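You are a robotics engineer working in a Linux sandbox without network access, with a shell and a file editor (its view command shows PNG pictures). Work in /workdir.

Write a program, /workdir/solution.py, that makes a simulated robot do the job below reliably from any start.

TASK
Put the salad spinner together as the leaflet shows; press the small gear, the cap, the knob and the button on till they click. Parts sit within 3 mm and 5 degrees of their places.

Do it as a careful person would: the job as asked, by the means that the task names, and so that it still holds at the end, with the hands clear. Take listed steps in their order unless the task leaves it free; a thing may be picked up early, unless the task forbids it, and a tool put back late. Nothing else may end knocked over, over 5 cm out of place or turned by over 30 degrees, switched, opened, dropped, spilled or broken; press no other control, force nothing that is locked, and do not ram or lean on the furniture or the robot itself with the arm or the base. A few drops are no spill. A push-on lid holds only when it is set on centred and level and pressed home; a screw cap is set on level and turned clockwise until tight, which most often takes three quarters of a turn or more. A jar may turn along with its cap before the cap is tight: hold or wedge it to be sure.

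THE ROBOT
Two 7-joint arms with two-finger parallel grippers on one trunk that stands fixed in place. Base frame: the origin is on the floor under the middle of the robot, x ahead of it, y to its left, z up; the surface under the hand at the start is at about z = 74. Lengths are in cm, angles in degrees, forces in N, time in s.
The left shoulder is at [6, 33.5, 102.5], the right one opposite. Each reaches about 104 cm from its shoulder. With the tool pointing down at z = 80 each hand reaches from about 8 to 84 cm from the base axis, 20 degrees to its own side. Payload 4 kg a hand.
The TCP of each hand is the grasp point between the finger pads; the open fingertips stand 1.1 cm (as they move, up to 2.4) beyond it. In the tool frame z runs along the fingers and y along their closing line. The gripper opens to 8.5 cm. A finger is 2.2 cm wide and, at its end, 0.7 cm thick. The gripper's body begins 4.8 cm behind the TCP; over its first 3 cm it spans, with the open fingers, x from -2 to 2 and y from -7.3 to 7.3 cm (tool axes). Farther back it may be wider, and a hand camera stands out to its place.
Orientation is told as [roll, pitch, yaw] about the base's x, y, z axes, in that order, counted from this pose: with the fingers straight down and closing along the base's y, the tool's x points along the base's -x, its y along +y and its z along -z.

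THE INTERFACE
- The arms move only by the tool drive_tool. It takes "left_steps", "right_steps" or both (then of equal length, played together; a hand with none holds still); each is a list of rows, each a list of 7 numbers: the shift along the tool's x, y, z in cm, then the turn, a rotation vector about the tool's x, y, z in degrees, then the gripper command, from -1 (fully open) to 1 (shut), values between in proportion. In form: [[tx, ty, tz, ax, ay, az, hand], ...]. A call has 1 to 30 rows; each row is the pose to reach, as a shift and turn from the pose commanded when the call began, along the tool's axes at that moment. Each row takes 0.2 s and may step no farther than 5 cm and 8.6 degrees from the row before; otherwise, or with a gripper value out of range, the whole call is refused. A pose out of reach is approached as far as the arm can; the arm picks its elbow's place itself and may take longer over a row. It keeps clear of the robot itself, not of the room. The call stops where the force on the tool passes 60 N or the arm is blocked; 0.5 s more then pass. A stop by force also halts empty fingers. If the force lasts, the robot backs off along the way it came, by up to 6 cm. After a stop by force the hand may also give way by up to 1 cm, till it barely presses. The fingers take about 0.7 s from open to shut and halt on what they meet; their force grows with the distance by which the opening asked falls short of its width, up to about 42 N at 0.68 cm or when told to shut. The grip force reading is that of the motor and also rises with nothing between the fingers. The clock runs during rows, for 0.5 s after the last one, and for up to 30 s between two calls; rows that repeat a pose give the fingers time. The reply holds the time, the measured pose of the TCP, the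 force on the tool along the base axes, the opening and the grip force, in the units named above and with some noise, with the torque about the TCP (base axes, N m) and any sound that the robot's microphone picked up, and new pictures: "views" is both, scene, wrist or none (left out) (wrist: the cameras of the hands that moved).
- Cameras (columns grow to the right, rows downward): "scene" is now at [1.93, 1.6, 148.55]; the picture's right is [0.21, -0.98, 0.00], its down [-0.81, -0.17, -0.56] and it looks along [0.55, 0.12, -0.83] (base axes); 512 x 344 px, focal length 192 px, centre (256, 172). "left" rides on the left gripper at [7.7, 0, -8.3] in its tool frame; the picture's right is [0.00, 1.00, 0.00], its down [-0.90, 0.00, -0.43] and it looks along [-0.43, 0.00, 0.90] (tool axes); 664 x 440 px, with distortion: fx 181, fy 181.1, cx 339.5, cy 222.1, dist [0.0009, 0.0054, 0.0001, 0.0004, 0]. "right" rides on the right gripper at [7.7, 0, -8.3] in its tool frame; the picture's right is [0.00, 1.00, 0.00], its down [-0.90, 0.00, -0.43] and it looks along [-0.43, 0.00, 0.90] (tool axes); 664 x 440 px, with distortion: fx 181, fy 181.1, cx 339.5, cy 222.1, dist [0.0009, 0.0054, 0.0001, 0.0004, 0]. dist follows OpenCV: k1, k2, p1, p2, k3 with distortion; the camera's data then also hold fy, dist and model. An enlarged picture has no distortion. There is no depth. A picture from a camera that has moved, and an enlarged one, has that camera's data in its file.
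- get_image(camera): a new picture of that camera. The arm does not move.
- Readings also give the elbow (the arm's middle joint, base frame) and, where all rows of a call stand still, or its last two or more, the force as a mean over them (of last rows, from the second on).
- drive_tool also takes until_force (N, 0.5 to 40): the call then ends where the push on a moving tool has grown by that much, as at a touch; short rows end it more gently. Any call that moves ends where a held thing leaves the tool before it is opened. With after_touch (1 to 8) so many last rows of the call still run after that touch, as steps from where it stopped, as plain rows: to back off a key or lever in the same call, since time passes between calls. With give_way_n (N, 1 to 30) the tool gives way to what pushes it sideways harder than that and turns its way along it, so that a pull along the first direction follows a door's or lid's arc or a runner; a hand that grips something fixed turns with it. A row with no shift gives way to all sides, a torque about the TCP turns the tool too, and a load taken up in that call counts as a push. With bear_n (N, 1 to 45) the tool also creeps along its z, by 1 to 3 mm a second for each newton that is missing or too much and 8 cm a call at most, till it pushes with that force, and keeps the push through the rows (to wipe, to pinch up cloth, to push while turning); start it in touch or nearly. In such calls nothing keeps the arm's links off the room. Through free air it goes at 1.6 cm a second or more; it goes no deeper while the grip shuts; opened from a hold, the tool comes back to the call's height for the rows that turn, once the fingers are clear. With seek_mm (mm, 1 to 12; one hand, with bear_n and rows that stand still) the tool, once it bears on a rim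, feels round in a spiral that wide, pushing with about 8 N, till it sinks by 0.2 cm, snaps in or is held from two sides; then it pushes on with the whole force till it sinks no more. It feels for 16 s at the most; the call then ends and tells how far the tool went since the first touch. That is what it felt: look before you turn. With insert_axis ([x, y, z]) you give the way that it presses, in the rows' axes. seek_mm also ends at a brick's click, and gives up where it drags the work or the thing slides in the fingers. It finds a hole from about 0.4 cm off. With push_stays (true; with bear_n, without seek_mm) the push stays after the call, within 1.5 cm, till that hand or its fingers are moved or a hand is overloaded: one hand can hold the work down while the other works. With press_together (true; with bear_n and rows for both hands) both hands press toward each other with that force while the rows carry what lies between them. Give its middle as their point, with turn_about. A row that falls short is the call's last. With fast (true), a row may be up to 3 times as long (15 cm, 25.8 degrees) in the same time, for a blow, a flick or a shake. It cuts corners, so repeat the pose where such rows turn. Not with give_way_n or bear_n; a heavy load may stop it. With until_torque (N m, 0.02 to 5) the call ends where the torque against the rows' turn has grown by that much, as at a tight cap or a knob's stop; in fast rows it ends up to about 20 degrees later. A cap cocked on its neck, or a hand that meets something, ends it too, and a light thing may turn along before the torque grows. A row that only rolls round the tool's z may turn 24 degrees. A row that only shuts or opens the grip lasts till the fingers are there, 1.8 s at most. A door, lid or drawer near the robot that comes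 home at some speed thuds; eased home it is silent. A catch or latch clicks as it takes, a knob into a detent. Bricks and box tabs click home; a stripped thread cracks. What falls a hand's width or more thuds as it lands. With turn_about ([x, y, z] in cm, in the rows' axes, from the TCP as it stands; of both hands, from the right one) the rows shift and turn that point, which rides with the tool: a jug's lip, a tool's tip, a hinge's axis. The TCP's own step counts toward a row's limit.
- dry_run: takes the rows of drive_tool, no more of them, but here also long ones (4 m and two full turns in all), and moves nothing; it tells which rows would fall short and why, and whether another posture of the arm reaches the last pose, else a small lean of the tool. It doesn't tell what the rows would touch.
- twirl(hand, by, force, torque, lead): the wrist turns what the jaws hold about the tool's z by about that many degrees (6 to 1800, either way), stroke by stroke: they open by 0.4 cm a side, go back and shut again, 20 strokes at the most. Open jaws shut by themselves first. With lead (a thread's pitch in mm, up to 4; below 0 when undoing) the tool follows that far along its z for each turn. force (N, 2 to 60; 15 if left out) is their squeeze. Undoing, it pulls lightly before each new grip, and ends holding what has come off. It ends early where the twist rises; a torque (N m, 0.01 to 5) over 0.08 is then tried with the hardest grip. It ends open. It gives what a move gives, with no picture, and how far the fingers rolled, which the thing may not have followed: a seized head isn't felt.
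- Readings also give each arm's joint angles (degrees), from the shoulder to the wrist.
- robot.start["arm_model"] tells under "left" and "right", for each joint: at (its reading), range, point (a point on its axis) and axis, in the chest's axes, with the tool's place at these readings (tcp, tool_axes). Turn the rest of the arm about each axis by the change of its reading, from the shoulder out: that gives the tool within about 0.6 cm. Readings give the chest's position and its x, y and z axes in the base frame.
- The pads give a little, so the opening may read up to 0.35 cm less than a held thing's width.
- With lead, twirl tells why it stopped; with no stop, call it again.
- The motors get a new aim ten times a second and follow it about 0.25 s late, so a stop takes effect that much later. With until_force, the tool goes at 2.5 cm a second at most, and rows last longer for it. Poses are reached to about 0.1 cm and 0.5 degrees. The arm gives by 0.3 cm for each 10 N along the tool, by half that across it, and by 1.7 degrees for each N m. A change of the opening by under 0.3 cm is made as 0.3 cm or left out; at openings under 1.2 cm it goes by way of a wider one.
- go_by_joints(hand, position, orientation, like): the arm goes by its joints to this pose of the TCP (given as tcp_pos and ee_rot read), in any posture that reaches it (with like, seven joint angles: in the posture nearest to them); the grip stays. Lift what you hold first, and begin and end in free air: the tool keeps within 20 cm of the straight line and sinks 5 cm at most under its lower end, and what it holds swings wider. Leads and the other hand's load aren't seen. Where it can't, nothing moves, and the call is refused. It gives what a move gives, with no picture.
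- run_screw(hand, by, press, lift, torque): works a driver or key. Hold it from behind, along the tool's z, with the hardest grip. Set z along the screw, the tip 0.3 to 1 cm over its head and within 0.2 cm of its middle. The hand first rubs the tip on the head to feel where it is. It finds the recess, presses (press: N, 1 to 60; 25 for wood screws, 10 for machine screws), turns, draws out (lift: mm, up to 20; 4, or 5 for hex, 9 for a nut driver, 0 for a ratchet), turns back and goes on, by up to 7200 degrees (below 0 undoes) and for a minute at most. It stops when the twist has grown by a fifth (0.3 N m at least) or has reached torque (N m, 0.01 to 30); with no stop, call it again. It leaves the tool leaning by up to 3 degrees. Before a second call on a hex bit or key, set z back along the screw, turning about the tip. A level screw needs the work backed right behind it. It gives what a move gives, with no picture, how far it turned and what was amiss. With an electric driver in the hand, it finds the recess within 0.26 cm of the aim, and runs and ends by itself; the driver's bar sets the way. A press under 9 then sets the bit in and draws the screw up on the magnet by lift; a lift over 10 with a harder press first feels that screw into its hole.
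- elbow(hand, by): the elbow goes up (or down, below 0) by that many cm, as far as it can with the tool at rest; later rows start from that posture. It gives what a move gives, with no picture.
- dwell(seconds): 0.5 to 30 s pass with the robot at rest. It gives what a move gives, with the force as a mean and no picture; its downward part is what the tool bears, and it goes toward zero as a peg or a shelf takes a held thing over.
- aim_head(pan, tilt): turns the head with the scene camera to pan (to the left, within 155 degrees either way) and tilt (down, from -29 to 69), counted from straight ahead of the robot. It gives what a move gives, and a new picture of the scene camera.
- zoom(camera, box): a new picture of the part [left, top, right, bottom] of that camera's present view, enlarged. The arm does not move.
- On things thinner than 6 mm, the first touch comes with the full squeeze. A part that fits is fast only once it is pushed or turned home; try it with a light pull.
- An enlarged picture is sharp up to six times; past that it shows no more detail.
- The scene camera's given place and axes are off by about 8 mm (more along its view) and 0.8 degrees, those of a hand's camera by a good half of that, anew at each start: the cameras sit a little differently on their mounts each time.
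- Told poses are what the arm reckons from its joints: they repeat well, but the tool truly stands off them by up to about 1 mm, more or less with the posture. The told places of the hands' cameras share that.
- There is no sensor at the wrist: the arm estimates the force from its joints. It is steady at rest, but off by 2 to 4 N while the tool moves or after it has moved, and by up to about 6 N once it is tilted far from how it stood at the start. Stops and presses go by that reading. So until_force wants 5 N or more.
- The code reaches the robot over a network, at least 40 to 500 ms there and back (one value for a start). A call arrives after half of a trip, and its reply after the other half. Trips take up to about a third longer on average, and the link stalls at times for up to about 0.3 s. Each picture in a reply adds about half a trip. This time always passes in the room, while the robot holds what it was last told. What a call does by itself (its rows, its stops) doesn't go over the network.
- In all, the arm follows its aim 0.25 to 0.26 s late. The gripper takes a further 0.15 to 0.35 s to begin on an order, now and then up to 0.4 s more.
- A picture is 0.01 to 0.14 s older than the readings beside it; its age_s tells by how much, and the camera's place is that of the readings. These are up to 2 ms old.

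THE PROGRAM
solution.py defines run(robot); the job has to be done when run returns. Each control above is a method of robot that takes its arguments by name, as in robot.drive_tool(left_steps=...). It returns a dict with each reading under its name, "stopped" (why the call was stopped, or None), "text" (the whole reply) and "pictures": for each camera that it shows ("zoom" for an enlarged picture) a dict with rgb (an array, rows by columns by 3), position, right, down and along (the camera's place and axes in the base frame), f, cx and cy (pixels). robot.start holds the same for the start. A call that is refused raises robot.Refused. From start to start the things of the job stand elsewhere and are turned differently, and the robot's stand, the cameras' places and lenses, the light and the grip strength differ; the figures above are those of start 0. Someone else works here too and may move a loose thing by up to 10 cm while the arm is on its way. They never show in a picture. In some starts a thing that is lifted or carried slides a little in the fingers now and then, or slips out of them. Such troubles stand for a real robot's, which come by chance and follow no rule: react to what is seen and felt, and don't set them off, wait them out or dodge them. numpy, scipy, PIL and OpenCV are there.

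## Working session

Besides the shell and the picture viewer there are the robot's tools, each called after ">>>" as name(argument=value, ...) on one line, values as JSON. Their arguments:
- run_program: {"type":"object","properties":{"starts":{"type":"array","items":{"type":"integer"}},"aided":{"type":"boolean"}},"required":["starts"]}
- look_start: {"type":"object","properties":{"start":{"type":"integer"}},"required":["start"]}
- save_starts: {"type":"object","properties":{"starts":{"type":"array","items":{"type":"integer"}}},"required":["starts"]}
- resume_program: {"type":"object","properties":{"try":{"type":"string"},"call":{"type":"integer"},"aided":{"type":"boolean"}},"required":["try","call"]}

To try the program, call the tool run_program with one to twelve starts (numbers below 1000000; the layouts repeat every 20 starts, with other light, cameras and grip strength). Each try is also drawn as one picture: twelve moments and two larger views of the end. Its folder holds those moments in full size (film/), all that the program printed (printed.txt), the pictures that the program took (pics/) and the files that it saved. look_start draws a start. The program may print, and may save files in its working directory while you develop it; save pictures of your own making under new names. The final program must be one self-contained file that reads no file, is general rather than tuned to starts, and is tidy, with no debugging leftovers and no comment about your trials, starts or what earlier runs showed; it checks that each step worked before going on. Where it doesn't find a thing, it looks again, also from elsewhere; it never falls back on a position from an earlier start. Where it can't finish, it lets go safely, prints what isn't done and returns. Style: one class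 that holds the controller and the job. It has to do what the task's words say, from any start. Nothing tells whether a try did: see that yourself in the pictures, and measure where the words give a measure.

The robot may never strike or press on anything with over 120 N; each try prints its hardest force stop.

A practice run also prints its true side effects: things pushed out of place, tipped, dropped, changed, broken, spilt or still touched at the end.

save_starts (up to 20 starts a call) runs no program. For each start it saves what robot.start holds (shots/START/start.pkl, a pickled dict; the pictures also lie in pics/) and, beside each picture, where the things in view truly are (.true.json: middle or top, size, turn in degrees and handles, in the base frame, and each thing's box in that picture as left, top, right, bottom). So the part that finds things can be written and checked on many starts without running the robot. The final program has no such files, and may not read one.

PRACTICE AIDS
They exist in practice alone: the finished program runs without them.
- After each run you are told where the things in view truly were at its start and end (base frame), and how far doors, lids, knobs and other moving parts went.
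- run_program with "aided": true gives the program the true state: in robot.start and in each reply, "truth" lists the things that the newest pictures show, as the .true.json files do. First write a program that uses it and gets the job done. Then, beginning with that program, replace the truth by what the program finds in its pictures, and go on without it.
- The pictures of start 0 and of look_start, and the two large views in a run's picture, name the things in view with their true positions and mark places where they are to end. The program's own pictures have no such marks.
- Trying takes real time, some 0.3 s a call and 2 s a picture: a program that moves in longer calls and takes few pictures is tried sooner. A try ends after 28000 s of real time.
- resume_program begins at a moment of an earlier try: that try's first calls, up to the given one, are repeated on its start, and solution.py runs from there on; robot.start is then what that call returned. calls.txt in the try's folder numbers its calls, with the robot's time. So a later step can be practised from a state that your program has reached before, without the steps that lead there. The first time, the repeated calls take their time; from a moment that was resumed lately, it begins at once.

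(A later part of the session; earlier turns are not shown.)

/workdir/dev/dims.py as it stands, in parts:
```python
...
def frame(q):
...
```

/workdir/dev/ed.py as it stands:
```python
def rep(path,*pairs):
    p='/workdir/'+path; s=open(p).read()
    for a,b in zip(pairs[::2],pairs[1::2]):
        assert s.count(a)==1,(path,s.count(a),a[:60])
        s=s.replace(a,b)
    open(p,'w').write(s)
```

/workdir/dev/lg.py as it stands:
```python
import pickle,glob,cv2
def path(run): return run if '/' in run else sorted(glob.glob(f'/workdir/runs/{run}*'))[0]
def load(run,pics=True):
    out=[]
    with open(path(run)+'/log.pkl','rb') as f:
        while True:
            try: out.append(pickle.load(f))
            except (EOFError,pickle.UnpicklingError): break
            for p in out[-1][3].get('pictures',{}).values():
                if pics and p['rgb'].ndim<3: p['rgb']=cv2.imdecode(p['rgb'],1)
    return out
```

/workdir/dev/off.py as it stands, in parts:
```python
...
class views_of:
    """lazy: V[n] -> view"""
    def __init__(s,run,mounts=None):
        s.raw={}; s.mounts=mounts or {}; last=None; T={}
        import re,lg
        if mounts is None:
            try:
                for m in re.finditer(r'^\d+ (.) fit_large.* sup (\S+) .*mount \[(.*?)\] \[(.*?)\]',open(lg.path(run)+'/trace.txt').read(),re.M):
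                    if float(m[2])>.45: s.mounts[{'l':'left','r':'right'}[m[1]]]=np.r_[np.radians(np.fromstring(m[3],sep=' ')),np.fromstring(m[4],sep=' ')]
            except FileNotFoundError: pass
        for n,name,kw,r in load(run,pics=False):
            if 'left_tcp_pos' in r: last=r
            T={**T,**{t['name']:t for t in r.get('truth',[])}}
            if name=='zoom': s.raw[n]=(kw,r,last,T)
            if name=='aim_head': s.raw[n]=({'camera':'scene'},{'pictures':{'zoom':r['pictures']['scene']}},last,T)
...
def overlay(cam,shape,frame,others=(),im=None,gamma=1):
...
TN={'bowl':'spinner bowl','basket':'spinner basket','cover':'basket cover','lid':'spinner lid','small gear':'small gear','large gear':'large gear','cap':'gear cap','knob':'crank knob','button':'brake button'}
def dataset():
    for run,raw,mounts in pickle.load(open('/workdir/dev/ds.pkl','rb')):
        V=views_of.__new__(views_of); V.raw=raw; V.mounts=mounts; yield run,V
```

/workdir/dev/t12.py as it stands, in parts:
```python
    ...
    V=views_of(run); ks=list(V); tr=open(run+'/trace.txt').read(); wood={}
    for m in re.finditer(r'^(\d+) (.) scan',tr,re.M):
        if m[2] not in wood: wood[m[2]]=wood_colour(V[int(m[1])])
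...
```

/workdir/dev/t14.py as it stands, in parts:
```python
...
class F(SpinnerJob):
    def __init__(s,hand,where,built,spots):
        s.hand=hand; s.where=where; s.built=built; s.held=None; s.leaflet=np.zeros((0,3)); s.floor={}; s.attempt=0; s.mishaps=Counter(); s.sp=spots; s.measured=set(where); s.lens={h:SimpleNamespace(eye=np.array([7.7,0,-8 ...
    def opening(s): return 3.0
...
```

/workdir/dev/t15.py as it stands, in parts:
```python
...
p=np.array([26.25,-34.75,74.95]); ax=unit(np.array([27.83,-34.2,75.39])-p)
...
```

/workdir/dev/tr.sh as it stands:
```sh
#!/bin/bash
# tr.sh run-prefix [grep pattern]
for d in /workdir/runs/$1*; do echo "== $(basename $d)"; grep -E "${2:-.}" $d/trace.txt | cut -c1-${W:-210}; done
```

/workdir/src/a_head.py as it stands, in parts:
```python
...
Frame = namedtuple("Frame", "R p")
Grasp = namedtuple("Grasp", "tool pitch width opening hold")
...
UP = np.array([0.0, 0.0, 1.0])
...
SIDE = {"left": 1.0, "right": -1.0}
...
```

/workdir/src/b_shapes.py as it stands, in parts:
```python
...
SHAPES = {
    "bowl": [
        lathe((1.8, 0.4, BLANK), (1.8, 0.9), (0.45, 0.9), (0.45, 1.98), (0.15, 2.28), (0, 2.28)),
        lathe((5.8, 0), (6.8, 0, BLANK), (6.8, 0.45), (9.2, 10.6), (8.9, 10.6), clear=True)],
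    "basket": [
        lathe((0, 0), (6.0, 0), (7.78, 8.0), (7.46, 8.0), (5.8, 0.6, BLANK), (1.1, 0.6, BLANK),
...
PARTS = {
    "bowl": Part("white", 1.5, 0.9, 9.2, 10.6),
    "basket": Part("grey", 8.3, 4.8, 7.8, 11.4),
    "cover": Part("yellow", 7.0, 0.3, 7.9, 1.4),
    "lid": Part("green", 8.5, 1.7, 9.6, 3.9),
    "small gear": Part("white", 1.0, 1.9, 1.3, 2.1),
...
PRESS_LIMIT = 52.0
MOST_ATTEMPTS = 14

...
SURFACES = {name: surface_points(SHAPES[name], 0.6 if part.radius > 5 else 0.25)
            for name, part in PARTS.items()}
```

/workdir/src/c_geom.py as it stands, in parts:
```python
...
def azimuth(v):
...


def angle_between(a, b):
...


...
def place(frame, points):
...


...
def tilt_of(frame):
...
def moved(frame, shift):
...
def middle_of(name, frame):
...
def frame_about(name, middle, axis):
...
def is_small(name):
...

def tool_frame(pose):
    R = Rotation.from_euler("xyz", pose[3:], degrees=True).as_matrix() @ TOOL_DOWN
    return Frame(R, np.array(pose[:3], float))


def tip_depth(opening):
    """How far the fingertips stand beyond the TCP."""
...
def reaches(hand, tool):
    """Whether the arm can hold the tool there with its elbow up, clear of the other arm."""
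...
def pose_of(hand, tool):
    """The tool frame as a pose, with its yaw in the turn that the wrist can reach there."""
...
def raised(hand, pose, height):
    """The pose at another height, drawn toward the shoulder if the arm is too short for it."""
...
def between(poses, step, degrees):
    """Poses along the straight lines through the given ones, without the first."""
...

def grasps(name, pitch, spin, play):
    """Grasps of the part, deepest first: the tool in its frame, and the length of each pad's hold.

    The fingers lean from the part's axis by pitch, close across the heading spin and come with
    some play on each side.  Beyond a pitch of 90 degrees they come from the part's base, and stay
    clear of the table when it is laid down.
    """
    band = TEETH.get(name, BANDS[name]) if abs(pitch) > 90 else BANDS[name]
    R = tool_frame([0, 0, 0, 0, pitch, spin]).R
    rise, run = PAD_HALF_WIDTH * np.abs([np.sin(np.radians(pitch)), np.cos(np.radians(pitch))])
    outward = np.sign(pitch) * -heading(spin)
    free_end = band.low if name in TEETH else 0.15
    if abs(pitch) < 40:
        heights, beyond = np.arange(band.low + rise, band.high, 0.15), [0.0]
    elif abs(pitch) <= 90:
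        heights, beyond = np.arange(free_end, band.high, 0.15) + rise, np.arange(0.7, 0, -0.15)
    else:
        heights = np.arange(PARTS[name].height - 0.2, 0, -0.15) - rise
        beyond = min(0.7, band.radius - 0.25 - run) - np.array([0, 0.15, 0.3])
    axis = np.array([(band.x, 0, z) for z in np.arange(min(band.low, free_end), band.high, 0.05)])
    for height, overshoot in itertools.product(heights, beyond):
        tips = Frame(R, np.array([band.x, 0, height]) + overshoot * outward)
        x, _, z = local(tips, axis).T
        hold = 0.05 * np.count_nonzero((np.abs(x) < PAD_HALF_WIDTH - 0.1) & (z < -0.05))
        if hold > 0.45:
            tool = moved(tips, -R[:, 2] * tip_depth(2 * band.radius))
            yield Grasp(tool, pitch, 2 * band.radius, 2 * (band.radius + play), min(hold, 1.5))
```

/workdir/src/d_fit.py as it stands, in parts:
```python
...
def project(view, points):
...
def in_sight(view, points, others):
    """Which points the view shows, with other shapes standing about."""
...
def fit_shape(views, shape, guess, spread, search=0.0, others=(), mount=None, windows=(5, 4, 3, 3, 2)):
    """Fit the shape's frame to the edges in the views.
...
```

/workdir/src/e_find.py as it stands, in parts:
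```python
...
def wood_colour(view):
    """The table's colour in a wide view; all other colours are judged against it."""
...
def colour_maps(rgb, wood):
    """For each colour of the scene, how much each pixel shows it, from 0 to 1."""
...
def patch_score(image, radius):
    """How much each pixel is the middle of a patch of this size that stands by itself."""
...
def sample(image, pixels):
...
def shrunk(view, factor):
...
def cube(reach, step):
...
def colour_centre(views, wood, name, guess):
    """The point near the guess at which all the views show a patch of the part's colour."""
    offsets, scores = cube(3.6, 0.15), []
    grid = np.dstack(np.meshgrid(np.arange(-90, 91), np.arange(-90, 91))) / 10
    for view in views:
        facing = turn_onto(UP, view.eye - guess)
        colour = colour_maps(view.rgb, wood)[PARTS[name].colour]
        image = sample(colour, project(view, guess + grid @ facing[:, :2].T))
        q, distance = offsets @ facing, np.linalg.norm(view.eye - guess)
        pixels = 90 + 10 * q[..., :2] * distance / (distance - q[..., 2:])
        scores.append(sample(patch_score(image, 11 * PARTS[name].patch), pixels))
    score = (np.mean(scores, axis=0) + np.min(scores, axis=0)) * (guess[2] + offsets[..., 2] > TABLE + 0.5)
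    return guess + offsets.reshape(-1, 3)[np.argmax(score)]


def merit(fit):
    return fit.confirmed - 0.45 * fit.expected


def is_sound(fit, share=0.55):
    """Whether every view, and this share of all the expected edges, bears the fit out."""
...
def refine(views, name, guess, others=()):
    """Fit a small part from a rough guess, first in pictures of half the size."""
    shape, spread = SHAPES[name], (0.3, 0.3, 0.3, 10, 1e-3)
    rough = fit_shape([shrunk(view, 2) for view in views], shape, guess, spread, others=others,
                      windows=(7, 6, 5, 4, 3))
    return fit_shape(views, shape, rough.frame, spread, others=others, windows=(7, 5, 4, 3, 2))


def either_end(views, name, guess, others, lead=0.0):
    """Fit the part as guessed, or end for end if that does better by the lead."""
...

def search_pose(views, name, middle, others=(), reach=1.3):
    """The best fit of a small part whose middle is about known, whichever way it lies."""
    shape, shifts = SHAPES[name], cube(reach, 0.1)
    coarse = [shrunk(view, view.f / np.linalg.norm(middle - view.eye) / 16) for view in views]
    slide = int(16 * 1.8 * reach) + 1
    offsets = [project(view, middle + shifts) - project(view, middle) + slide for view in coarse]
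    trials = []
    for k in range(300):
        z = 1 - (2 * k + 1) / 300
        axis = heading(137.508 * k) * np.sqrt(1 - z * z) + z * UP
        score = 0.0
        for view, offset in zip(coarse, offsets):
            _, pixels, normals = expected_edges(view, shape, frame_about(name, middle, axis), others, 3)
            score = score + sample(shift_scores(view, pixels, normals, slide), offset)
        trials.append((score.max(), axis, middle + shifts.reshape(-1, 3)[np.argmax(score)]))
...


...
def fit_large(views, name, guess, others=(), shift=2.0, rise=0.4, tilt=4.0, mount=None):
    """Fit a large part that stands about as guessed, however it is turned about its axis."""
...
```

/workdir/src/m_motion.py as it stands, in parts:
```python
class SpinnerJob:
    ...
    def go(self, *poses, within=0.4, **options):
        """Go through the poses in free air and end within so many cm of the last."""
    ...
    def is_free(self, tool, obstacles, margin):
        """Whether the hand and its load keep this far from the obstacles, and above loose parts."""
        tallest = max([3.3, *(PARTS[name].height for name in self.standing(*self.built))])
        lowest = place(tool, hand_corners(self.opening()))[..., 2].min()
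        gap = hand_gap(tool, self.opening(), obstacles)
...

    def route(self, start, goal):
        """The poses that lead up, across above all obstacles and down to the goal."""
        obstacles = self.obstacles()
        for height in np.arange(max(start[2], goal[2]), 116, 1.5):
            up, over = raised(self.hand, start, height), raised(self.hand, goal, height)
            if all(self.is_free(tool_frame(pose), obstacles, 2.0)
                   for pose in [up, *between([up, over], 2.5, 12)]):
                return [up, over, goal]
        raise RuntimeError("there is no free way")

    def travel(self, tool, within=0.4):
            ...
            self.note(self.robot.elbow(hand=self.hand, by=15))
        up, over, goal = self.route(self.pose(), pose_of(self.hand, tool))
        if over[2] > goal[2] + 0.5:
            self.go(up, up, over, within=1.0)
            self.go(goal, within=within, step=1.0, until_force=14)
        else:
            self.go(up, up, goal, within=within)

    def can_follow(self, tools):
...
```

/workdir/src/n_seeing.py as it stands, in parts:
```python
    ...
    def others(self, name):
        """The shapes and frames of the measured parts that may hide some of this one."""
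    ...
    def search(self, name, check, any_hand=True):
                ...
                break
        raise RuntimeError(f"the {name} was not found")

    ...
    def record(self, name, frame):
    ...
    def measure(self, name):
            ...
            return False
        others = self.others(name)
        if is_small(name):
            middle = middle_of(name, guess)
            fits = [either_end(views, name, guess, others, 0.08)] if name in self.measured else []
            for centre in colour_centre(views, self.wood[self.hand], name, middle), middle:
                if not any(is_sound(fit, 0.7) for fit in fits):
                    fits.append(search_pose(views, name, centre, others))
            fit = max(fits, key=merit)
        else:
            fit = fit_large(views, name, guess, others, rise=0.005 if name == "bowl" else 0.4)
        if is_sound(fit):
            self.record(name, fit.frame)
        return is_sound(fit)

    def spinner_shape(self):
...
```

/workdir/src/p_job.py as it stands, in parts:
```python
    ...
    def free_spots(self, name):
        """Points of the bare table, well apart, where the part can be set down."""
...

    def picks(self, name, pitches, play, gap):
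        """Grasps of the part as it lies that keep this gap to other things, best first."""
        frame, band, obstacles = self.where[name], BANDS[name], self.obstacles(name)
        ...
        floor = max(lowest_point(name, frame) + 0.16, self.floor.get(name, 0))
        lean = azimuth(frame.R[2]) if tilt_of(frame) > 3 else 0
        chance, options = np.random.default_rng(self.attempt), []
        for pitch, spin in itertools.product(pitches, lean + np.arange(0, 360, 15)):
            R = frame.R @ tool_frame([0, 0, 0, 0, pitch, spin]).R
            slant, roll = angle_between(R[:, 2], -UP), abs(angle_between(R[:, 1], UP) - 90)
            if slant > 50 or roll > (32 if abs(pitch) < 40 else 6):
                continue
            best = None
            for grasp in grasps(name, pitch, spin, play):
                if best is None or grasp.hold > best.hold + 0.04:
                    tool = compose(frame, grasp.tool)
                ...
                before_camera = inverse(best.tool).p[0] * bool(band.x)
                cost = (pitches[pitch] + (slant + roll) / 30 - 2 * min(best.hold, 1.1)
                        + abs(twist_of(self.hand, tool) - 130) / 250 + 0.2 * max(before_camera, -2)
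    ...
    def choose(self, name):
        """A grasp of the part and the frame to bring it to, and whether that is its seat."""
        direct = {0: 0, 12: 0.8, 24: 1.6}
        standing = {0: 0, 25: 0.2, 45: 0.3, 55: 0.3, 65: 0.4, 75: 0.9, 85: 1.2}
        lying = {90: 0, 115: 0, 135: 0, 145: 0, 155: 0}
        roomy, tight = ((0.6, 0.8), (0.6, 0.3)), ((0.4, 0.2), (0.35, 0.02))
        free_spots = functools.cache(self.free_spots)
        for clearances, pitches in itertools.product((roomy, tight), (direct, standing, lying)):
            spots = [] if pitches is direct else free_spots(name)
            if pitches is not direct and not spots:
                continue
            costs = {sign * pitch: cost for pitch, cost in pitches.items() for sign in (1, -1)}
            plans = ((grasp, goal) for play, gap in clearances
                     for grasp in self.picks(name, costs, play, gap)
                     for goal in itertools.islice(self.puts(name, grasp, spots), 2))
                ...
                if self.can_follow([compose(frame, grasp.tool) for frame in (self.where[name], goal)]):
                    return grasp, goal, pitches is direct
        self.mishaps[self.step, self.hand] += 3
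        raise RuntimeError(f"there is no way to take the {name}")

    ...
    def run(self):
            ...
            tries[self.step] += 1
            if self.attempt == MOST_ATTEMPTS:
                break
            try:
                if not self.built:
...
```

```bash
cd /workdir; cat > dev/mv.py <<'E'
import sys,lg,numpy as np
run,a,b=sys.argv[1],int(sys.argv[2]),int(sys.argv[3]); names=sys.argv[4:]; last={}
for n,name,kw,r in lg.load(run,pics=False):
    if 'left_tcp_pos' in r:
        h=kw.get('hand') or ('left' if 'left_steps' in kw else 'right'); L=(h[0],r[h+'_tcp_pos'],r[h+'_force'],r[h+'_gripper_width'],r.get('heard') or '',(r.get('stopped') or '')[30:60])
    for t in r.get('truth',[]):
        k=t['name']
        if any(x in k for x in names):
            c=np.r_[t['centre'],t['tilt']/10]
            if k in last and np.abs(c-last[k]).max()>.35 and a<=n<=b: print(n,name[:5],k,t['centre'],'t',t['tilt'],'y',t['yaw'],L)
            if k not in last or np.abs(c-last[k]).max()>.35: last[k]=c
E
W=180 dev/tr.sh 016_start103 'STEP|MISHAP|plan|scan|held|_pose cap|_end cap|press' | sed -n '1p;14,60p'; cd dev; python3 mv.py 016_start103 280 2000 'gear cap' bowl 'spinner lid' | cut -c1-200 | head -50
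```

```text
== 016_start103
145 r plan lid seat pick [  63.  -35.   78.    0.    0. -212.] put [ 60.  -1.  88.   0.   0. -61.] tips [5.   0.   1.35] p0 h1.50 o1.2 0.9s 1 dry
162 r held lid [57.69 -5.07 88.19] t0.1 y59 sup 0.86 275/318 st0.00 err [-0.01  0.13  0.04] T0 d [0.12 0.11 0.05] w 1.2
173 r STEP small gear t 352.7
189 r plan small gear seat pick [  37.  -30.   78.    0.   -0. -120.] put [ 58.  -5.  88.   0.   0. -61.] tips [0.   0.   0.95] p0 h0.95 o1.2 0.6s 1 dry
204 r held small gear [57.69 -5.14 89.05] t0.5 y59 sup 0.84 63/75 st0.00 err [-0.01  0.15  0.  ] T1 d [-0.01  0.02 -0.02] w 1.88
213 r held small gear [57.79 -5.31 87.82] t1.0 y59 sup 0.73 54/74 st0.00 err [ 0.    0.1  -0.03] T2 d [-0.01  0.09 -0.02] w 1.88
236 r press small gear 6 11 15 19 24 27* 29 -0
236 r STEP large gear t 457.1
247 r search_pose cap [ 37.44 -40.71  74.4 ] t24.9 y0 sup 0.82 107/126 st0.01 err [ 0.02  0.15 -0.02] T25 
248 r plan large gear seat pick [  44.  -38.   78.    0.   -0. -129.] put [ 60.  -1.  88.   0.   0. -46.] tips [0.   0.   0.95] p0 h0.80 o1.2 1.2s 1 dry
263 r held large gear [60.33 -0.89 90.31] t0.4 y-1 sup 0.70 50/72 st0.00 err [ 0.03  0.11 -0.04] T0 d [-0.1   0.07  0.01] w 2.68
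274 r STEP cap t 528.6
280 r either_end cap [ 37.44 -40.72  74.42] t24.8 y0 sup 0.85 155/181 st0.02 err [0.03 0.15 0.  ] T25 
281 r plan cap seat pick [  37.  -41.   77.  -12.   10. -203.] put [ 60.  -0.  90.  -0. -12. -59.] tips [0.   0.   0.48] p-12 h0.85 o1.2 0.4s 1 dry
297 r MISHAP RuntimeError: a move was stopped: stopped in row 10 (right hand): the held thing left the tool; the commanded pose is now the measured one @ ['bring', 'bring', 'set_on
301 r STEP cap t 589.6
306 r search_pose cap [ 42.82 -27.8   76.29] t149.1 y51 sup 0.40 26/59 st0.00 err [ 20.46 -34.45  70.35] T0 
306 r search_pose cap [ 39.34 -34.16  75.63] t62.3 y2 sup 0.05 8/131 st0.00 err [ 17.5  -40.49  70.68] T0 
308 r scan cap [[32.8, -27.3, 74.0], [32.8, -22.3, 74.0]] [22.5, 6.3, 5.3]
314 r search_pose cap [ 31.86 -26.71  77.52] t90.0 y-28 sup 0.25 78/165 st0.00 err [  9.71 -32.35  72.22] T0 
314 r search_pose cap [ 32.09 -27.5   75.59] t91.7 y99 sup 0.16 101/166 st0.02 err [ 10.34 -33.8   70.26] T0 
318 r search_pose cap [ 32.56 -23.84  77.27] t43.8 y0 sup 0.16 23/71 st0.00 err [  9.54 -30.14  72.51] T0 
318 r search_pose cap [ 33.56 -23.3   74.42] t92.9 y157 sup 0.20 88/177 st0.02 err [ 10.31 -29.61  69.09] T0 
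326 r scan cap [[32.8, -18.1, 74.0], [32.8, -24.8, 74.0], [32.8, -21.5, 74.0]] [22.5, 6.3, 5.3]
331 r search_pose cap [ 35.49 -17.22  78.22] t66.9 y7 sup 0.13 99/203 st0.01 err [ 12.3  -23.53  73.21] T0 
331 r search_pose cap [ 33.13 -18.34  75.53] t93.3 y-0 sup 0.18 85/171 st0.00 err [ 10.64 -23.89  70.19] T0 
336 r search_pose cap [ 32.49 -25.15  77.29] t90.0 y-26 sup 0.19 68/150 st0.01 err [ 10.32 -30.77  71.99] T0 
336 r search_pose cap [ 33.97 -25.95  74.34] t56.8 y-1 sup 0.26 69/146 st0.01 err [ 10.84 -32.25  69.45] T0 
338 r scan cap [[33.1, -23.5, 74.0], [33.1, -17.6, 74.0], [32.9, -20.5, 74.0]] [22.5, 6.3, 5.3]
340 r scan cap [[33.1, -2.5, 74.0], [33.1, -7.2, 74.0], [48.5, -25.1, 74.0]] [22.5, 6.3, 5.3]
345 r search_pose cap [28.53  0.94 75.89] t121.0 y-64 sup 0.16 65/140 st0.02 err [ 6.49 -4.9  70.2 ] T0 
345 r search_pose cap [33.7  -2.11 74.18] t82.8 y-23 sup 0.19 65/161 st0.01 err [10.46 -8.42 68.98] T0 
349 r search_pose cap [29.32 -5.21 75.73] t91.6 y-7 sup 0.18 58/150 st0.00 err [  6.91 -10.77  70.41] T0 
349 r search_pose cap [33.75 -7.43 74.02] t65.6 y-12 sup 0.12 71/152 st0.02 err [ 10.57 -13.73  69.03] T0 
355 r search_pose cap [ 48.27 -24.6   73.63] t64.1 y-10 sup 0.16 79/161 st0.00 err [ 25.1  -30.97  68.66] T0 
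355 r search_pose cap [ 48.75 -24.73  74.61] t69.9 y-11 sup 0.15 78/164 st0.02 err [ 26.95 -30.95  69.56] T0 
357 r scan cap [[32.8, -20.8, 74.0], [32.8, -25.8, 74.0]] [22.5, 6.3, 5.3]
359 r scan cap [[33.9, -20.8, 74.0], [48.6, -28.0, 74.0], [43.4, -28.3, 74.0]] [22.5, 6.3, 5.3]
364 r search_pose cap [ 48.5  -27.68  75.15] t90.7 y2 sup 0.30 83/168 st0.01 err [ 25.98 -33.23  69.84] T0 
364 r search_pose cap [ 48.5  -27.68  75.15] t90.9 y2 sup 0.31 86/168 st0.01 err [ 25.98 -33.23  69.84] T0 
369 r search_pose cap [ 47.98 -27.47  75.01] t115.3 y-0 sup 0.21 74/170 st0.01 err [ 25.5  -34.45  69.39] T0 
369 r search_pose cap [ 42.38 -28.07  74.68] t41.1 y6 sup 0.40 29/67 st0.01 err [ 20.38 -34.41  69.95] T0 
369 r MISHAP RuntimeError: the cap was not found @ ['bring', 'bring', 'locate', 'search'] [-31.9, 41.1, -32.3, 98.8, 27.9, 48.5, 49.9]
371 r STEP cap t 736.9
377 r search_pose cap [ 43.43 -28.39  75.1 ] t124.2 y-158 sup 0.45 29/61 st0.01 err [ 20.32 -34.77  69.38] T0 
377 r search_pose cap [ 42.82 -27.67  74.78] t24.5 y1 sup 0.32 31/70 st0.00 err [ 20.42 -34.27  70.16] T0 
379 r scan cap [[32.8, -24.5, 74.0], [32.8, -18.6, 74.0], [33.1, -21.5, 74.0]] [22.5, 6.3, 5.3]
296 drive gear cap [37.0, -40.8, 78.1] t 26 y -139.0 ('r', [36.6, -41.11, 80.28], [0.4, -0.4, -0.2], 2.16, '', '')
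297 drive gear cap [20.3, 3.7, 9.1] t 123 y -135.0 ('r', [40.99, -33.27, 93.27], [1.5, 0.7, 0.7], 0.0, 'thud', ': the held thing left the tool')
298 drive gear cap [22.5, 6.3, 5.3] t 0 y 168.0 ('r', [40.99, -33.3, 93.27], [1.0, 0.2, 0.6], 1.4, 'thud, thud', '')
826 drive spinner lid [57.9, -5.4, 88.7] t 1 y 59.0 ('l', [58.01, -6.15, 90.62], [0.5, 0.8, -4.8], 2.28, '', '')
827 drive spinner bowl [46.7, 9.2, 81.1] t 18 y -104.0 ('l', [45.59, 13.25, 93.71], [2.3, -0.9, -3.9], 2.23, '', '')
827 drive spinner lid [45.8, 13.9, 91.7] t 16 y 29.0 ('l', [45.59, 13.25, 93.71], [2.3, -0.9, -3.9], 2.23, '', '')
828 drive spinner bowl [45.0, 10.4, 81.2] t 19 y -130.0 ('l', [45.56, 13.12, 90.23], [0.5, -1.0, -2.0], 2.23, '', 'the force on the tool changed ')
828 drive spinner lid [45.8, 13.8, 88.2] t 16 y 29.0 ('l', [45.56, 13.12, 90.23], [0.5, -1.0, -2.0], 2.23, '', 'the force on the tool changed ')
829 drive spinner bowl [56.3, -3.8, 79.3] t 0 y -140.0 ('l', [57.84, -5.98, 93.53], [-1.6, 1.4, -3.5], 2.23, '', '')
829 drive spinner lid [57.7, -5.1, 91.6] t 4 y 62.0 ('l', [57.84, -5.98, 93.53], [-1.6, 1.4, -3.5], 2.23, '', '')
830 drive spinner bowl [56.6, -4.5, 79.5] t 2 y -137.0 ('l', [58.02, -6.12, 90.67], [-1.0, 0.7, -4.1], 2.23, '', '')
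830 drive spinner lid [57.9, -5.3, 88.7] t 3 y 62.0 ('l', [58.02, -6.12, 90.67], [-1.0, 0.7, -4.1], 2.23, '', '')
832 drive spinner bowl [57.8, -5.4, 79.3] t 0 y -143.0 ('l', [58.15, -7.39, 90.88], [0.8, 0.8, -5.2], 2.23, '', '')
832 drive spinner lid [58.0, -6.7, 88.9] t 3 y 64.0 ('l', [58.15, -7.39, 90.88], [0.8, 0.8, -5.2], 2.23, '', '')
833 drive spinner lid [58.0, -6.5, 87.0] t 3 y 64.0 ('l', [58.12, -7.16, 89.04], [-0.2, -0.8, -3.2], 2.23, '', ' the force on the tool changed')
```

```bash
cd /workdir; W=200 dev/tr.sh 016_start103 'plan cap|here cap' | tail -3; cat >> src/e_find.py <<'E'
E
python3 - <<'E'
import sys; sys.path.insert(0,'/workdir/dev')
from ed import rep
rep('src/e_find.py','''def merit(fit):''','''def colour_share(views, wood, name, frame, others):
    """How much of the part, taken to be in this frame, shows its colour."""
    middle, shares = middle_of(name, frame), []
    points = middle + 0.85 * (place(frame, SURFACES[name][::7]) - middle)
    kinds = {"white", "grey"} if PARTS[name].colour in ("white", "grey") else {PARTS[name].colour}
    for view in views:
        maps = colour_maps(view.rgb, wood)
        u, v = project(view, points[in_sight(view, points, others)]).astype(int).T
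        shares += list(np.max([maps[kind][v, u] for kind in kinds], axis=0))
    return float(np.mean(shares)) if shares else 0.0


def merit(fit):''')
E
cd dev; cat > t20.py <<'E'
exec(open('off.py').read())
import re,lg,collections
S=collections.defaultdict(list)
for run in sorted(glob.glob('/workdir/runs/01[56]_*')):
    V=views_of(run); ns=list(V); tr=open(run+'/trace.txt').read(); wood={}
    for m in re.finditer(r'^(\d+) (.) scan',tr,re.M): wood.setdefault(m[2],wood_colour(V[int(m[1])])) if m[2] not in wood else 0
    for m in re.finditer(r'^(\d+) (.) (?:fit_large|search_pose|either_end) (.*?) \[(.*?)\] t(\S+) y\S+ sup (\S+) (\d+)/(\d+) .*err \[(.*?)\]',tr,re.M):
        n=int(m[1]); name=m[3]; err=np.fromstring(m[9],sep=' '); p=np.fromstring(m[4],sep=' ')
        if float(m[6])<.42 or int(m[7])<.55*int(m[8]) or name=='bowl' or 'mount' in m[0] or m[2] not in wood: continue
        i=ns.index(n); vs=[V[ns[i-1]],V[n]]; mid=np.array(vs[1].truth[TN[name]]['centre'])+err
        if np.linalg.norm(mid-p)<.3: continue
        f=frame_about(name,mid,mid-p); good=np.linalg.norm(err)<1
        if name in('basket','lid','cover','large gear') and p[2]>74.9+(name=='large gear'): continue
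        S[name,good].append(round(colour_share(vs,wood[m[2]],name,f,[]),2))
for k,v in S.items(): print(k,len(v),sorted(v)[:6] if k[1] else sorted(v),np.median(v))
E
timeout 570 python3 t20.py
```

```text
292 r here cap [ 37.5  -40.69  74.41] t24.8 y0 sup 0.79 97/123 st0.00 err [ 0.09  0.18 -0.01] T25 d [ 0.04 -0.05  0.03] w 3.4
817 l plan cap stage t90 pick [58. -6. 88.  0. -6. 95.] put [46. 13. 77.  0.  0. 64.] tips [ 0.   -0.1   1.55] p90 h0.85 o0.7 8.1s 3 dry
822 l here cap [57.82 -4.14 85.56] t95.5 y5 sup 0.33 7/21 st0.00 err [ 35.38 -11.19  80.18] T0 d [-0.24 -0.01 -0.09] w 2.95
('lid', np.True_) 33 [0.98, 0.99, 0.99, 0.99, 0.99, 0.99] 0.99
('cover', np.True_) 35 [0.47, 0.5, 0.58, 0.59, 0.6, 0.61] 0.73
('basket', np.True_) 17 [0.01, 0.88, 0.88, 0.89, 0.89, 0.89] 0.9
('small gear', np.True_) 53 [0.6, 0.6, 0.71, 0.71, 0.74, 0.75] 0.91
('knob', np.True_) 56 [0.95, 0.96, 0.96, 0.97, 0.97, 0.97] 1.0
('large gear', np.True_) 19 [0.94, 0.94, 0.95, 0.95, 0.95, 0.95] 0.95
('cap', np.True_) 38 [0.88, 0.89, 0.89, 0.94, 0.95, 0.95] 0.99
('button', np.True_) 51 [0.77, 0.78, 0.8, 0.8, 0.81, 0.81] 0.99
('cap', np.False_) 4 [0.0, 0.01, 0.02, 1.0] 0.015
```

```bash
cd /workdir/dev; python3 - <<'E'
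s=open('t20.py').read()
s=s.replace("        S[name,good].append(round(colour_share(vs,wood[m[2]],name,f,[]),2))","""        if name=='basket' or not good or name=='cover':
            c=colour_share(vs,wood[m[2]],name,f,[])
            if (c<.55)==good and (not good or c<.55): print(run[-12:],m[0][:120],round(c,2),wood[m[2]]); IM.extend(overlay(v,SHAPES[name],f) for v in vs[1:])""").replace("S=coll","IM=[];S=coll")
s+="\nsheet(IM[:6],cols=3,sc=.6)\n"
open('t20b.py','w').write(s.replace("(c<.55)==good and (not good or c<.55)","(c<.55) if good else c>.3"))
E
timeout 570 python3 t20b.py
```

```text
016_start103 661 r search_pose cap [ 31.28 -22.57  77.08] t90.0 y-49 sup 0.42 57/83 st0.00 err [  8.22 -29.37  71.78] 1.0 [176. 127.  74.]
016_start114 47 l fit_large cover [61.97 34.99 74.  ] t0.0 y0 sup 0.95 827/857 st0.02 err [-0.03 -0.01 -0.  ] 0.47 [136. 104.  52.]
016_start116 180 l fit_large basket [38.43 20.23 74.87] t1.1 y-81 sup 0.74 53/71 st0.02 err [ 0.24 -0.12 -0.13] 0.01 [131. 101.  58.]
016_start117 45 l fit_large cover [71.6  46.58 74.  ] t0.0 y-0 sup 0.92 863/917 st0.03 err [-0.1  -0.12  0.  ] 0.5 [136.  97.  50.]
```

View /workdir/pics/m.png

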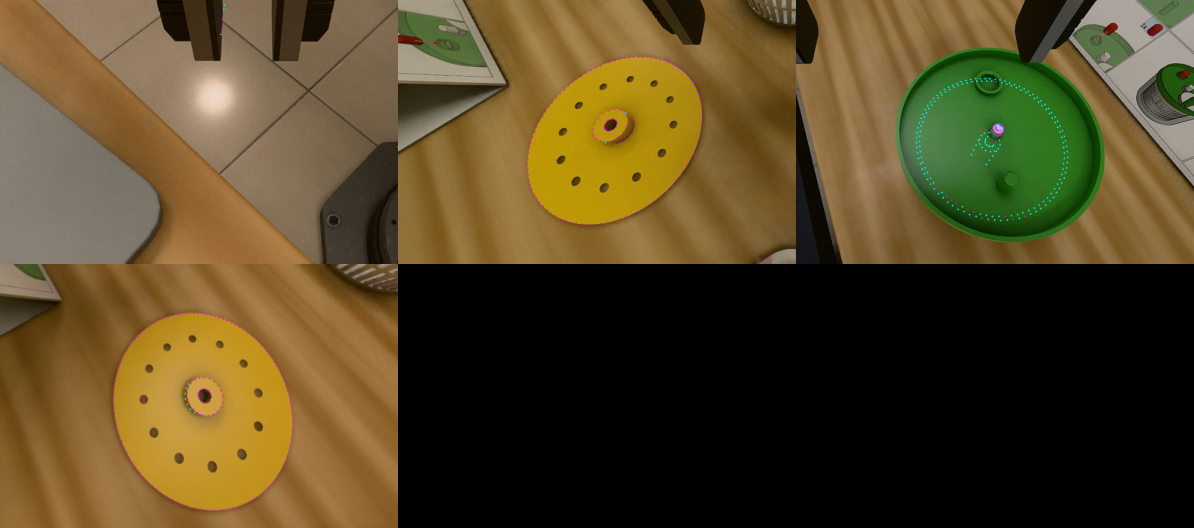

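```bash
cd /workdir; python3 - <<'E'
import sys; sys.path.insert(0,'dev')
from ed import rep
# ---- low carry
rep('src/m_motion.py','''        """The poses that lead up, across above all obstacles and down to the goal."""
        obstacles = self.obstacles()
        for height in np.arange(max(start[2], goal[2]), 116, 1.5):
            up, over = raised(self.hand, start, height), raised(self.hand, goal, height)
            if all(self.is_free(tool_frame(pose), obstacles, 2.0)
                   for pose in [up, *between([up, over], 2.5, 12)]):
                return [up, over, goal]
        raise RuntimeError("there is no free way")
''','''        """The poses that lead from over the start to over the goal, above all obstacles."""
        obstacles = self.obstacles()
        for height in np.arange(max(start[2], goal[2]), 116, 1.5):
            up, over = raised(self.hand, start, height), raised(self.hand, goal, height)
            path = [up, *between([up, over], 1.5, 7)]
            if all(self.is_free(tool_frame(pose), obstacles, 2.0) for pose in path):
                return self.lowered(path, obstacles, start[2], goal[2]) if self.held else [up, over]
        raise RuntimeError("there is no free way")

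    def lowered(self, path, obstacles, first, last):
        """The level path let down as far as the obstacles allow, with gentle slopes."""
        path, index = np.array(path), np.arange(len(path))
        for pose in path:
            below = moved(tool_frame(pose), -0.75 * UP)
            while reaches(self.hand, below) and self.is_free(below, obstacles, 2.0):
                pose[2], below = below.p[2], moved(below, -0.75 * UP)
        path[[0, -1], 2] = np.maximum(path[[0, -1], 2], [first, last])
        path[:, 2] = np.max(path[:, 2] - 2.0 * np.maximum(np.abs(index[:, None] - index) - 1, 0), axis=1)
        return list(path)
''',
'''        up, over, goal = self.route(self.pose(), pose_of(self.hand, tool))
        if over[2] > goal[2] + 0.5:
            self.go(up, up, over, within=1.0)
            self.go(goal, within=within, step=1.0, until_force=14)
        else:
            self.go(up, up, goal, within=within)
''','''        goal, step = pose_of(self.hand, tool), 1.6 if self.held else 3.5
        path = self.route(self.pose(), goal)
        if path[-1][2] > goal[2] + 0.5:
            self.go(path[0], *path, within=1.0, step=step)
            self.go(goal, within=within, step=1.0, until_force=14)
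        else:
            self.go(path[0], *path[:-1], goal, within=within, step=step)
''',
'''        tallest = max([3.3, *(PARTS[name].height for name in self.standing(*self.built))])
''','''        tallest = max([1.0 if self.held else 3.3,
                       *(PARTS[name].height for name in self.standing(*self.built))])
''')
# ---- end grasps
rep('src/c_geom.py','''def grasps(name, pitch, spin, play):''','''def end_grasps(name, R, play):
    """Grasps of a lying part by its two ends, deepest first, with the tool's axes R in its frame."""
    length = PARTS[name].height
    for overshoot, offset in itertools.product((0.6, 0.45, 0.3, 0.1), (0, 0.35, -0.35, 0.7, -0.7)):
        point = UP * length / 2 + R @ [offset, 0, overshoot - tip_depth(length)]
        yield Grasp(Frame(R, point), 90, length, length + 2 * play, 0.5 + overshoot - abs(offset) / 3)


def side_grasps(name, pitch, spin, play):''')
rep('src/p_job.py','''    def picks(self, name, pitches, play, gap):
        """Grasps of the part as it lies that keep this gap to other things, best first."""''','''    def picks(self, name, leans, play, gap):
        """Grasps of the part as it lies that keep this gap to other things, best first.

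        leans gives a cost for each roll and pitch of the tool against the part's axis.
        """''',
'''        lean = azimuth(frame.R[2]) if tilt_of(frame) > 3 else 0
''','''        spins = np.arange(0, 360, 15) + (azimuth(frame.R[2]) if tilt_of(frame) > 3 else 0)
''',
'''        for pitch, spin in itertools.product(pitches, lean + np.arange(0, 360, 15)):
            R = frame.R @ tool_frame([0, 0, 0, 0, pitch, spin]).R
            slant, roll = angle_between(R[:, 2], -UP), abs(angle_between(R[:, 1], UP) - 90)
            if slant > 50 or roll > (32 if abs(pitch) < 40 else 6):
                continue
            best = None
            for grasp in grasps(name, pitch, spin, play):
''','''        for (roll, pitch), sign, spin in itertools.product(leans, (1, -1), spins):
            R = tool_frame([0, 0, 0, sign * roll, sign * pitch, spin]).R
            slant = angle_between(frame.R @ R[:, 2], -UP)
            skew = abs(angle_between(frame.R @ R[:, 1], UP) - 90)
            if slant > 50 or skew > (32 if pitch < 40 else 6) or sign < 0 == roll == pitch:
                continue
            best = None
            for grasp in end_grasps(name, R, play) if roll else side_grasps(name, sign * pitch, spin, play):
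''',
'cost = (pitches[pitch] + (slant + roll) / 30','cost = (leans[roll, pitch] + (slant + skew) / 30',
'''        direct = {0: 0, 12: 0.8, 24: 1.6}
        standing = {0: 0, 25: 0.2, 45: 0.3, 55: 0.3, 65: 0.4, 75: 0.9, 85: 1.2}
        lying = {90: 0, 115: 0, 135: 0, 145: 0, 155: 0}
''','''        direct = {(0, 0): 0, (0, 12): 0.8, (0, 24): 1.6}
        standing = {(0, 0): 0, (0, 25): 0.2, (0, 45): 0.3, (0, 55): 0.3, (0, 65): 0.4, (0, 75): 0.9,
                    (0, 85): 1.2}
        lying = {(0, 90): 0, (0, 115): 0, (0, 135): 0, (0, 145): 0, (0, 155): 0}
        if is_small(name):
            lying[90, 0] = 0.5
''',
'''        for clearances, pitches in itertools.product((roomy, tight), (direct, standing, lying)):
            spots = [] if pitches is direct else free_spots(name)
            if pitches is not direct and not spots:
                continue
            costs = {sign * pitch: cost for pitch, cost in pitches.items() for sign in (1, -1)}
''','''        for clearances, leans in itertools.product((roomy, tight), (direct, standing, lying)):
            spots = [] if leans is direct else free_spots(name)
            if leans is not direct and not spots:
                continue
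''',
'self.picks(name, costs, play, gap)','self.picks(name, leans, play, gap)',
'return grasp, goal, pitches is direct','return grasp, goal, leans is direct',
'''            if self.attempt == MOST_ATTEMPTS:
                break
''','''            if self.attempt == MOST_ATTEMPTS or sum(self.mishaps[self.step, h] for h in SIDE) > MOST_MISHAPS:
                break
''')
rep('src/a_head.py','MOST_ATTEMPTS = 14','MOST_ATTEMPTS = 24\nMOST_MISHAPS = 14')
# ---- any pose for large parts, colour check
rep('src/e_find.py','''    offsets, scores = cube(3.6, 0.15), []
    grid = np.dstack(np.meshgrid(np.arange(-90, 91), np.arange(-90, 91))) / 10
''','''    scale = max(PARTS[name].radius / 3, 1)
    offsets, scores = scale * cube(3.6, 0.15), []
    grid = np.dstack(np.meshgrid(np.arange(-90, 91), np.arange(-90, 91))) * scale / 10
''',
'''        pixels = 90 + 10 * q[..., :2] * distance / (distance - q[..., 2:])
        scores.append(sample(patch_score(image, 11 * PARTS[name].patch), pixels))
''','''        pixels = 90 + 10 / scale * q[..., :2] * distance / (distance - q[..., 2:])
        scores.append(sample(patch_score(image, 11 / scale * PARTS[name].patch), pixels))
''',
'''    """Fit a small part from a rough guess, first in pictures of half the size."""
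    shape, spread = SHAPES[name], (0.3, 0.3, 0.3, 10, 1e-3)
    rough = fit_shape([shrunk(view, 2) for view in views], shape, guess, spread, others=others,
                      windows=(7, 6, 5, 4, 3))
    return fit_shape(views, shape, rough.frame, spread, others=others, windows=(7, 5, 4, 3, 2))
''','''    """Fit the part's round body from a rough guess, first in smaller pictures."""
    shape, spread = SHAPES[name][:1], (0.3 * size_of(name),) * 3 + (10, 1e-3)
    for factor in (2,) if is_small(name) else (4, 2):
        guess = fit_shape([shrunk(view, factor) for view in views], shape, guess, spread, others=others,
                          windows=(7, 6, 5, 4, 3)).frame
    return fit_shape(views, shape, guess, spread, others=others, windows=(7, 5, 4, 3, 2))
''',
'''def search_pose(views, name, middle, others=(), reach=1.3):
    """The best fit of a small part whose middle is about known, whichever way it lies."""
    shape, shifts = SHAPES[name], cube(reach, 0.1)
    coarse = [shrunk(view, view.f / np.linalg.norm(middle - view.eye) / 16) for view in views]
    slide = int(16 * 1.8 * reach) + 1
''','''def search_pose(views, name, middle, others):
    """The best fit of a part whose middle is about known, whichever way it lies."""
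    shape, size, slide = SHAPES[name][:1], size_of(name), 38
    shifts = size * cube(1.3, 0.1)
    coarse = [shrunk(view, size * view.f / np.linalg.norm(middle - view.eye) / 16) for view in views]
''')
rep('src/c_geom.py','''def tool_frame(pose):''','''def size_of(name):
    """The scale on which a part is searched for, 1 for the small ones."""
    return max(PARTS[name].radius / 2.2, 1)


def tool_frame(pose):''')
rep('src/n_seeing.py','''        others = self.others(name)
        if is_small(name):
            middle = middle_of(name, guess)
            fits = [either_end(views, name, guess, others, 0.08)] if name in self.measured else []
            for centre in colour_centre(views, self.wood[self.hand], name, middle), middle:
                if not any(is_sound(fit, 0.7) for fit in fits):
                    fits.append(search_pose(views, name, centre, others))
            fit = max(fits, key=merit)
        else:
            fit = fit_large(views, name, guess, others, rise=0.005 if name == "bowl" else 0.4)
        if is_sound(fit):
            self.record(name, fit.frame)
        return is_sound(fit)
''','''        others, wood, middle = self.others(name), self.wood[self.hand], middle_of(name, guess)
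        if is_small(name):
            fits = [either_end(views, name, guess, others, 0.08)] if name in self.measured else []
        else:
            fits = [fit_large(views, name, guess, others, rise=0.005 if name == "bowl" else 0.4)]
        if name != "bowl" and name not in self.built:
            for centre in colour_centre(views, wood, name, middle), middle:
                if not any(is_sound(fit, 0.7) for fit in fits):
                    fit = search_pose(views, name, centre, others)
                    fits.append(fit if is_small(name) else fit_large(views, name, fit.frame, others, 0.2))
            fits = [fit for fit in fits if colour_share(views, wood, name, fit.frame, others) > 0.25]
        fits = [fit for fit in fits if is_sound(fit)]
        if fits:
            self.record(name, max(fits, key=merit).frame)
        return bool(fits)
''',
'''        raise RuntimeError(f"the {name} was not found")''','''        self.mishaps[self.step, self.hand] += 3
        raise RuntimeError(f"the {name} was not found")''')
rep('dev/t14.py',"s.attempt=0;","s.attempt=0; s.step=None;")
E
cd dev; timeout 250 python3 t15.py; timeout 300 python3 t14.py
```

```text
knob left (90, 3.4, 4.6, 0.7166666666666667) [ 27.1 -33.5  77.2 -20.4  43.1  94.9] tips [ 28.03 -34.99  75.55] gap 2.0245405268617893 90.0 0.6550307273864746
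knob right (65, 2.1, 3.3, np.float64(0.65)) [  29.4  -33.6   77.9   -0.   -10.3 -160.8] tips [ 29.   -33.79  75.46] gap 0.35126934399288967 0.0 0.5304224491119385
button left (90, 2.0, 3.2, 1.5) [ 26.6 -30.6  76.8   0.    0.    3. ] tips [ 26.55 -30.56  74.3 ] gap 4.0 90.0 0.09948968887329102
button right (-115, 2.0, 3.2, np.float64(1.35)) [  27.8  -30.5   77.    -0.   -25.  -177. ] tips [ 26.8  -30.54  74.71] gap 4.0 90.0 0.10163664817810059
cap 180 0 ['p155 h0.60 sl25>t90', 'p85 h1.10 sl5>t20', 'p0 h1.10 sl0>seat'] 0s
button 180 0 ['p155 h1.25 sl25>t90', 'p85 h1.50 sl5>t20', 'p12 h0.80 sl12>seat'] 0s
knob 180 0 ['p155 h1.50 sl25>t90', 'p65 h1.50 sl25>t0', 'p0 h1.50 sl0>seat'] 0s
small gear 180 0 ['p155 h0.80 sl25>t90', 'p85 h0.85 sl14>t20', 'p0 h0.95 sl0>seat'] 0s
small gear 99 0 ['p85 h0.85 sl14>t20', 'p0 h0.95 sl0>seat'] 0s
small gear 99 90 ['p85 h0.85 sl14>t20', 'p0 h0.95 sl0>seat'] 0s
small gear 99 180 ['p85 h0.85 sl14>t20', 'p0 h0.95 sl0>seat'] 0s
small gear 99 270 ['p75 h0.85 sl24>t10', 'p0 h0.95 sl0>seat'] 0s
cap 90 0 ['p65 h1.05 sl25>t0', 'p0 h1.10 sl0>seat'] 0s
cap 90 90 ['p65 h1.05 sl25>t0', 'p0 h1.10 sl0>seat'] 0s
cap 90 180 ['p85 h1.10 sl5>t20', 'p0 h1.10 sl0>seat'] 0s
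cap 90 270 ['p65 h1.05 sl25>t0', 'p0 h1.10 sl0>seat'] 0s
button 90 0 ['p65 h1.50 sl25>t0', 'p12 h0.80 sl12>seat'] 0s
button 90 90 ['p65 h1.50 sl25>t0', 'p12 h0.80 sl12>seat'] 0s
button 90 180 ['p85 h1.50 sl5>t20', 'p12 h0.80 sl12>seat'] 0s
button 90 270 ['p65 h1.50 sl25>t0', 'p12 h0.80 sl12>seat'] 0s
knob 90 0 ['p65 h1.50 sl25>t0', 'p0 h1.50 sl0>seat'] 0s
knob 90 90 ['p65 h1.50 sl25>t0', 'p0 h1.50 sl0>seat'] 0s
knob 90 180 ['p85 h1.50 sl5>t20', 'p0 h1.50 sl0>seat'] 0s
knob 90 270 ['p65 h1.50 sl25>t0', 'p0 h1.50 sl0>seat'] 0sTraceback (most recent call last):
  File "<stdin>", line 113, in <module>
  File "/workdir/dev/ed.py", line 4, in rep
    assert s.count(a)==1,(path,s.count(a),a[:60])
           ^^^^^^^^^^^^^
AssertionError: ('src/a_head.py', 0, 'MOST_ATTEMPTS = 14')
```

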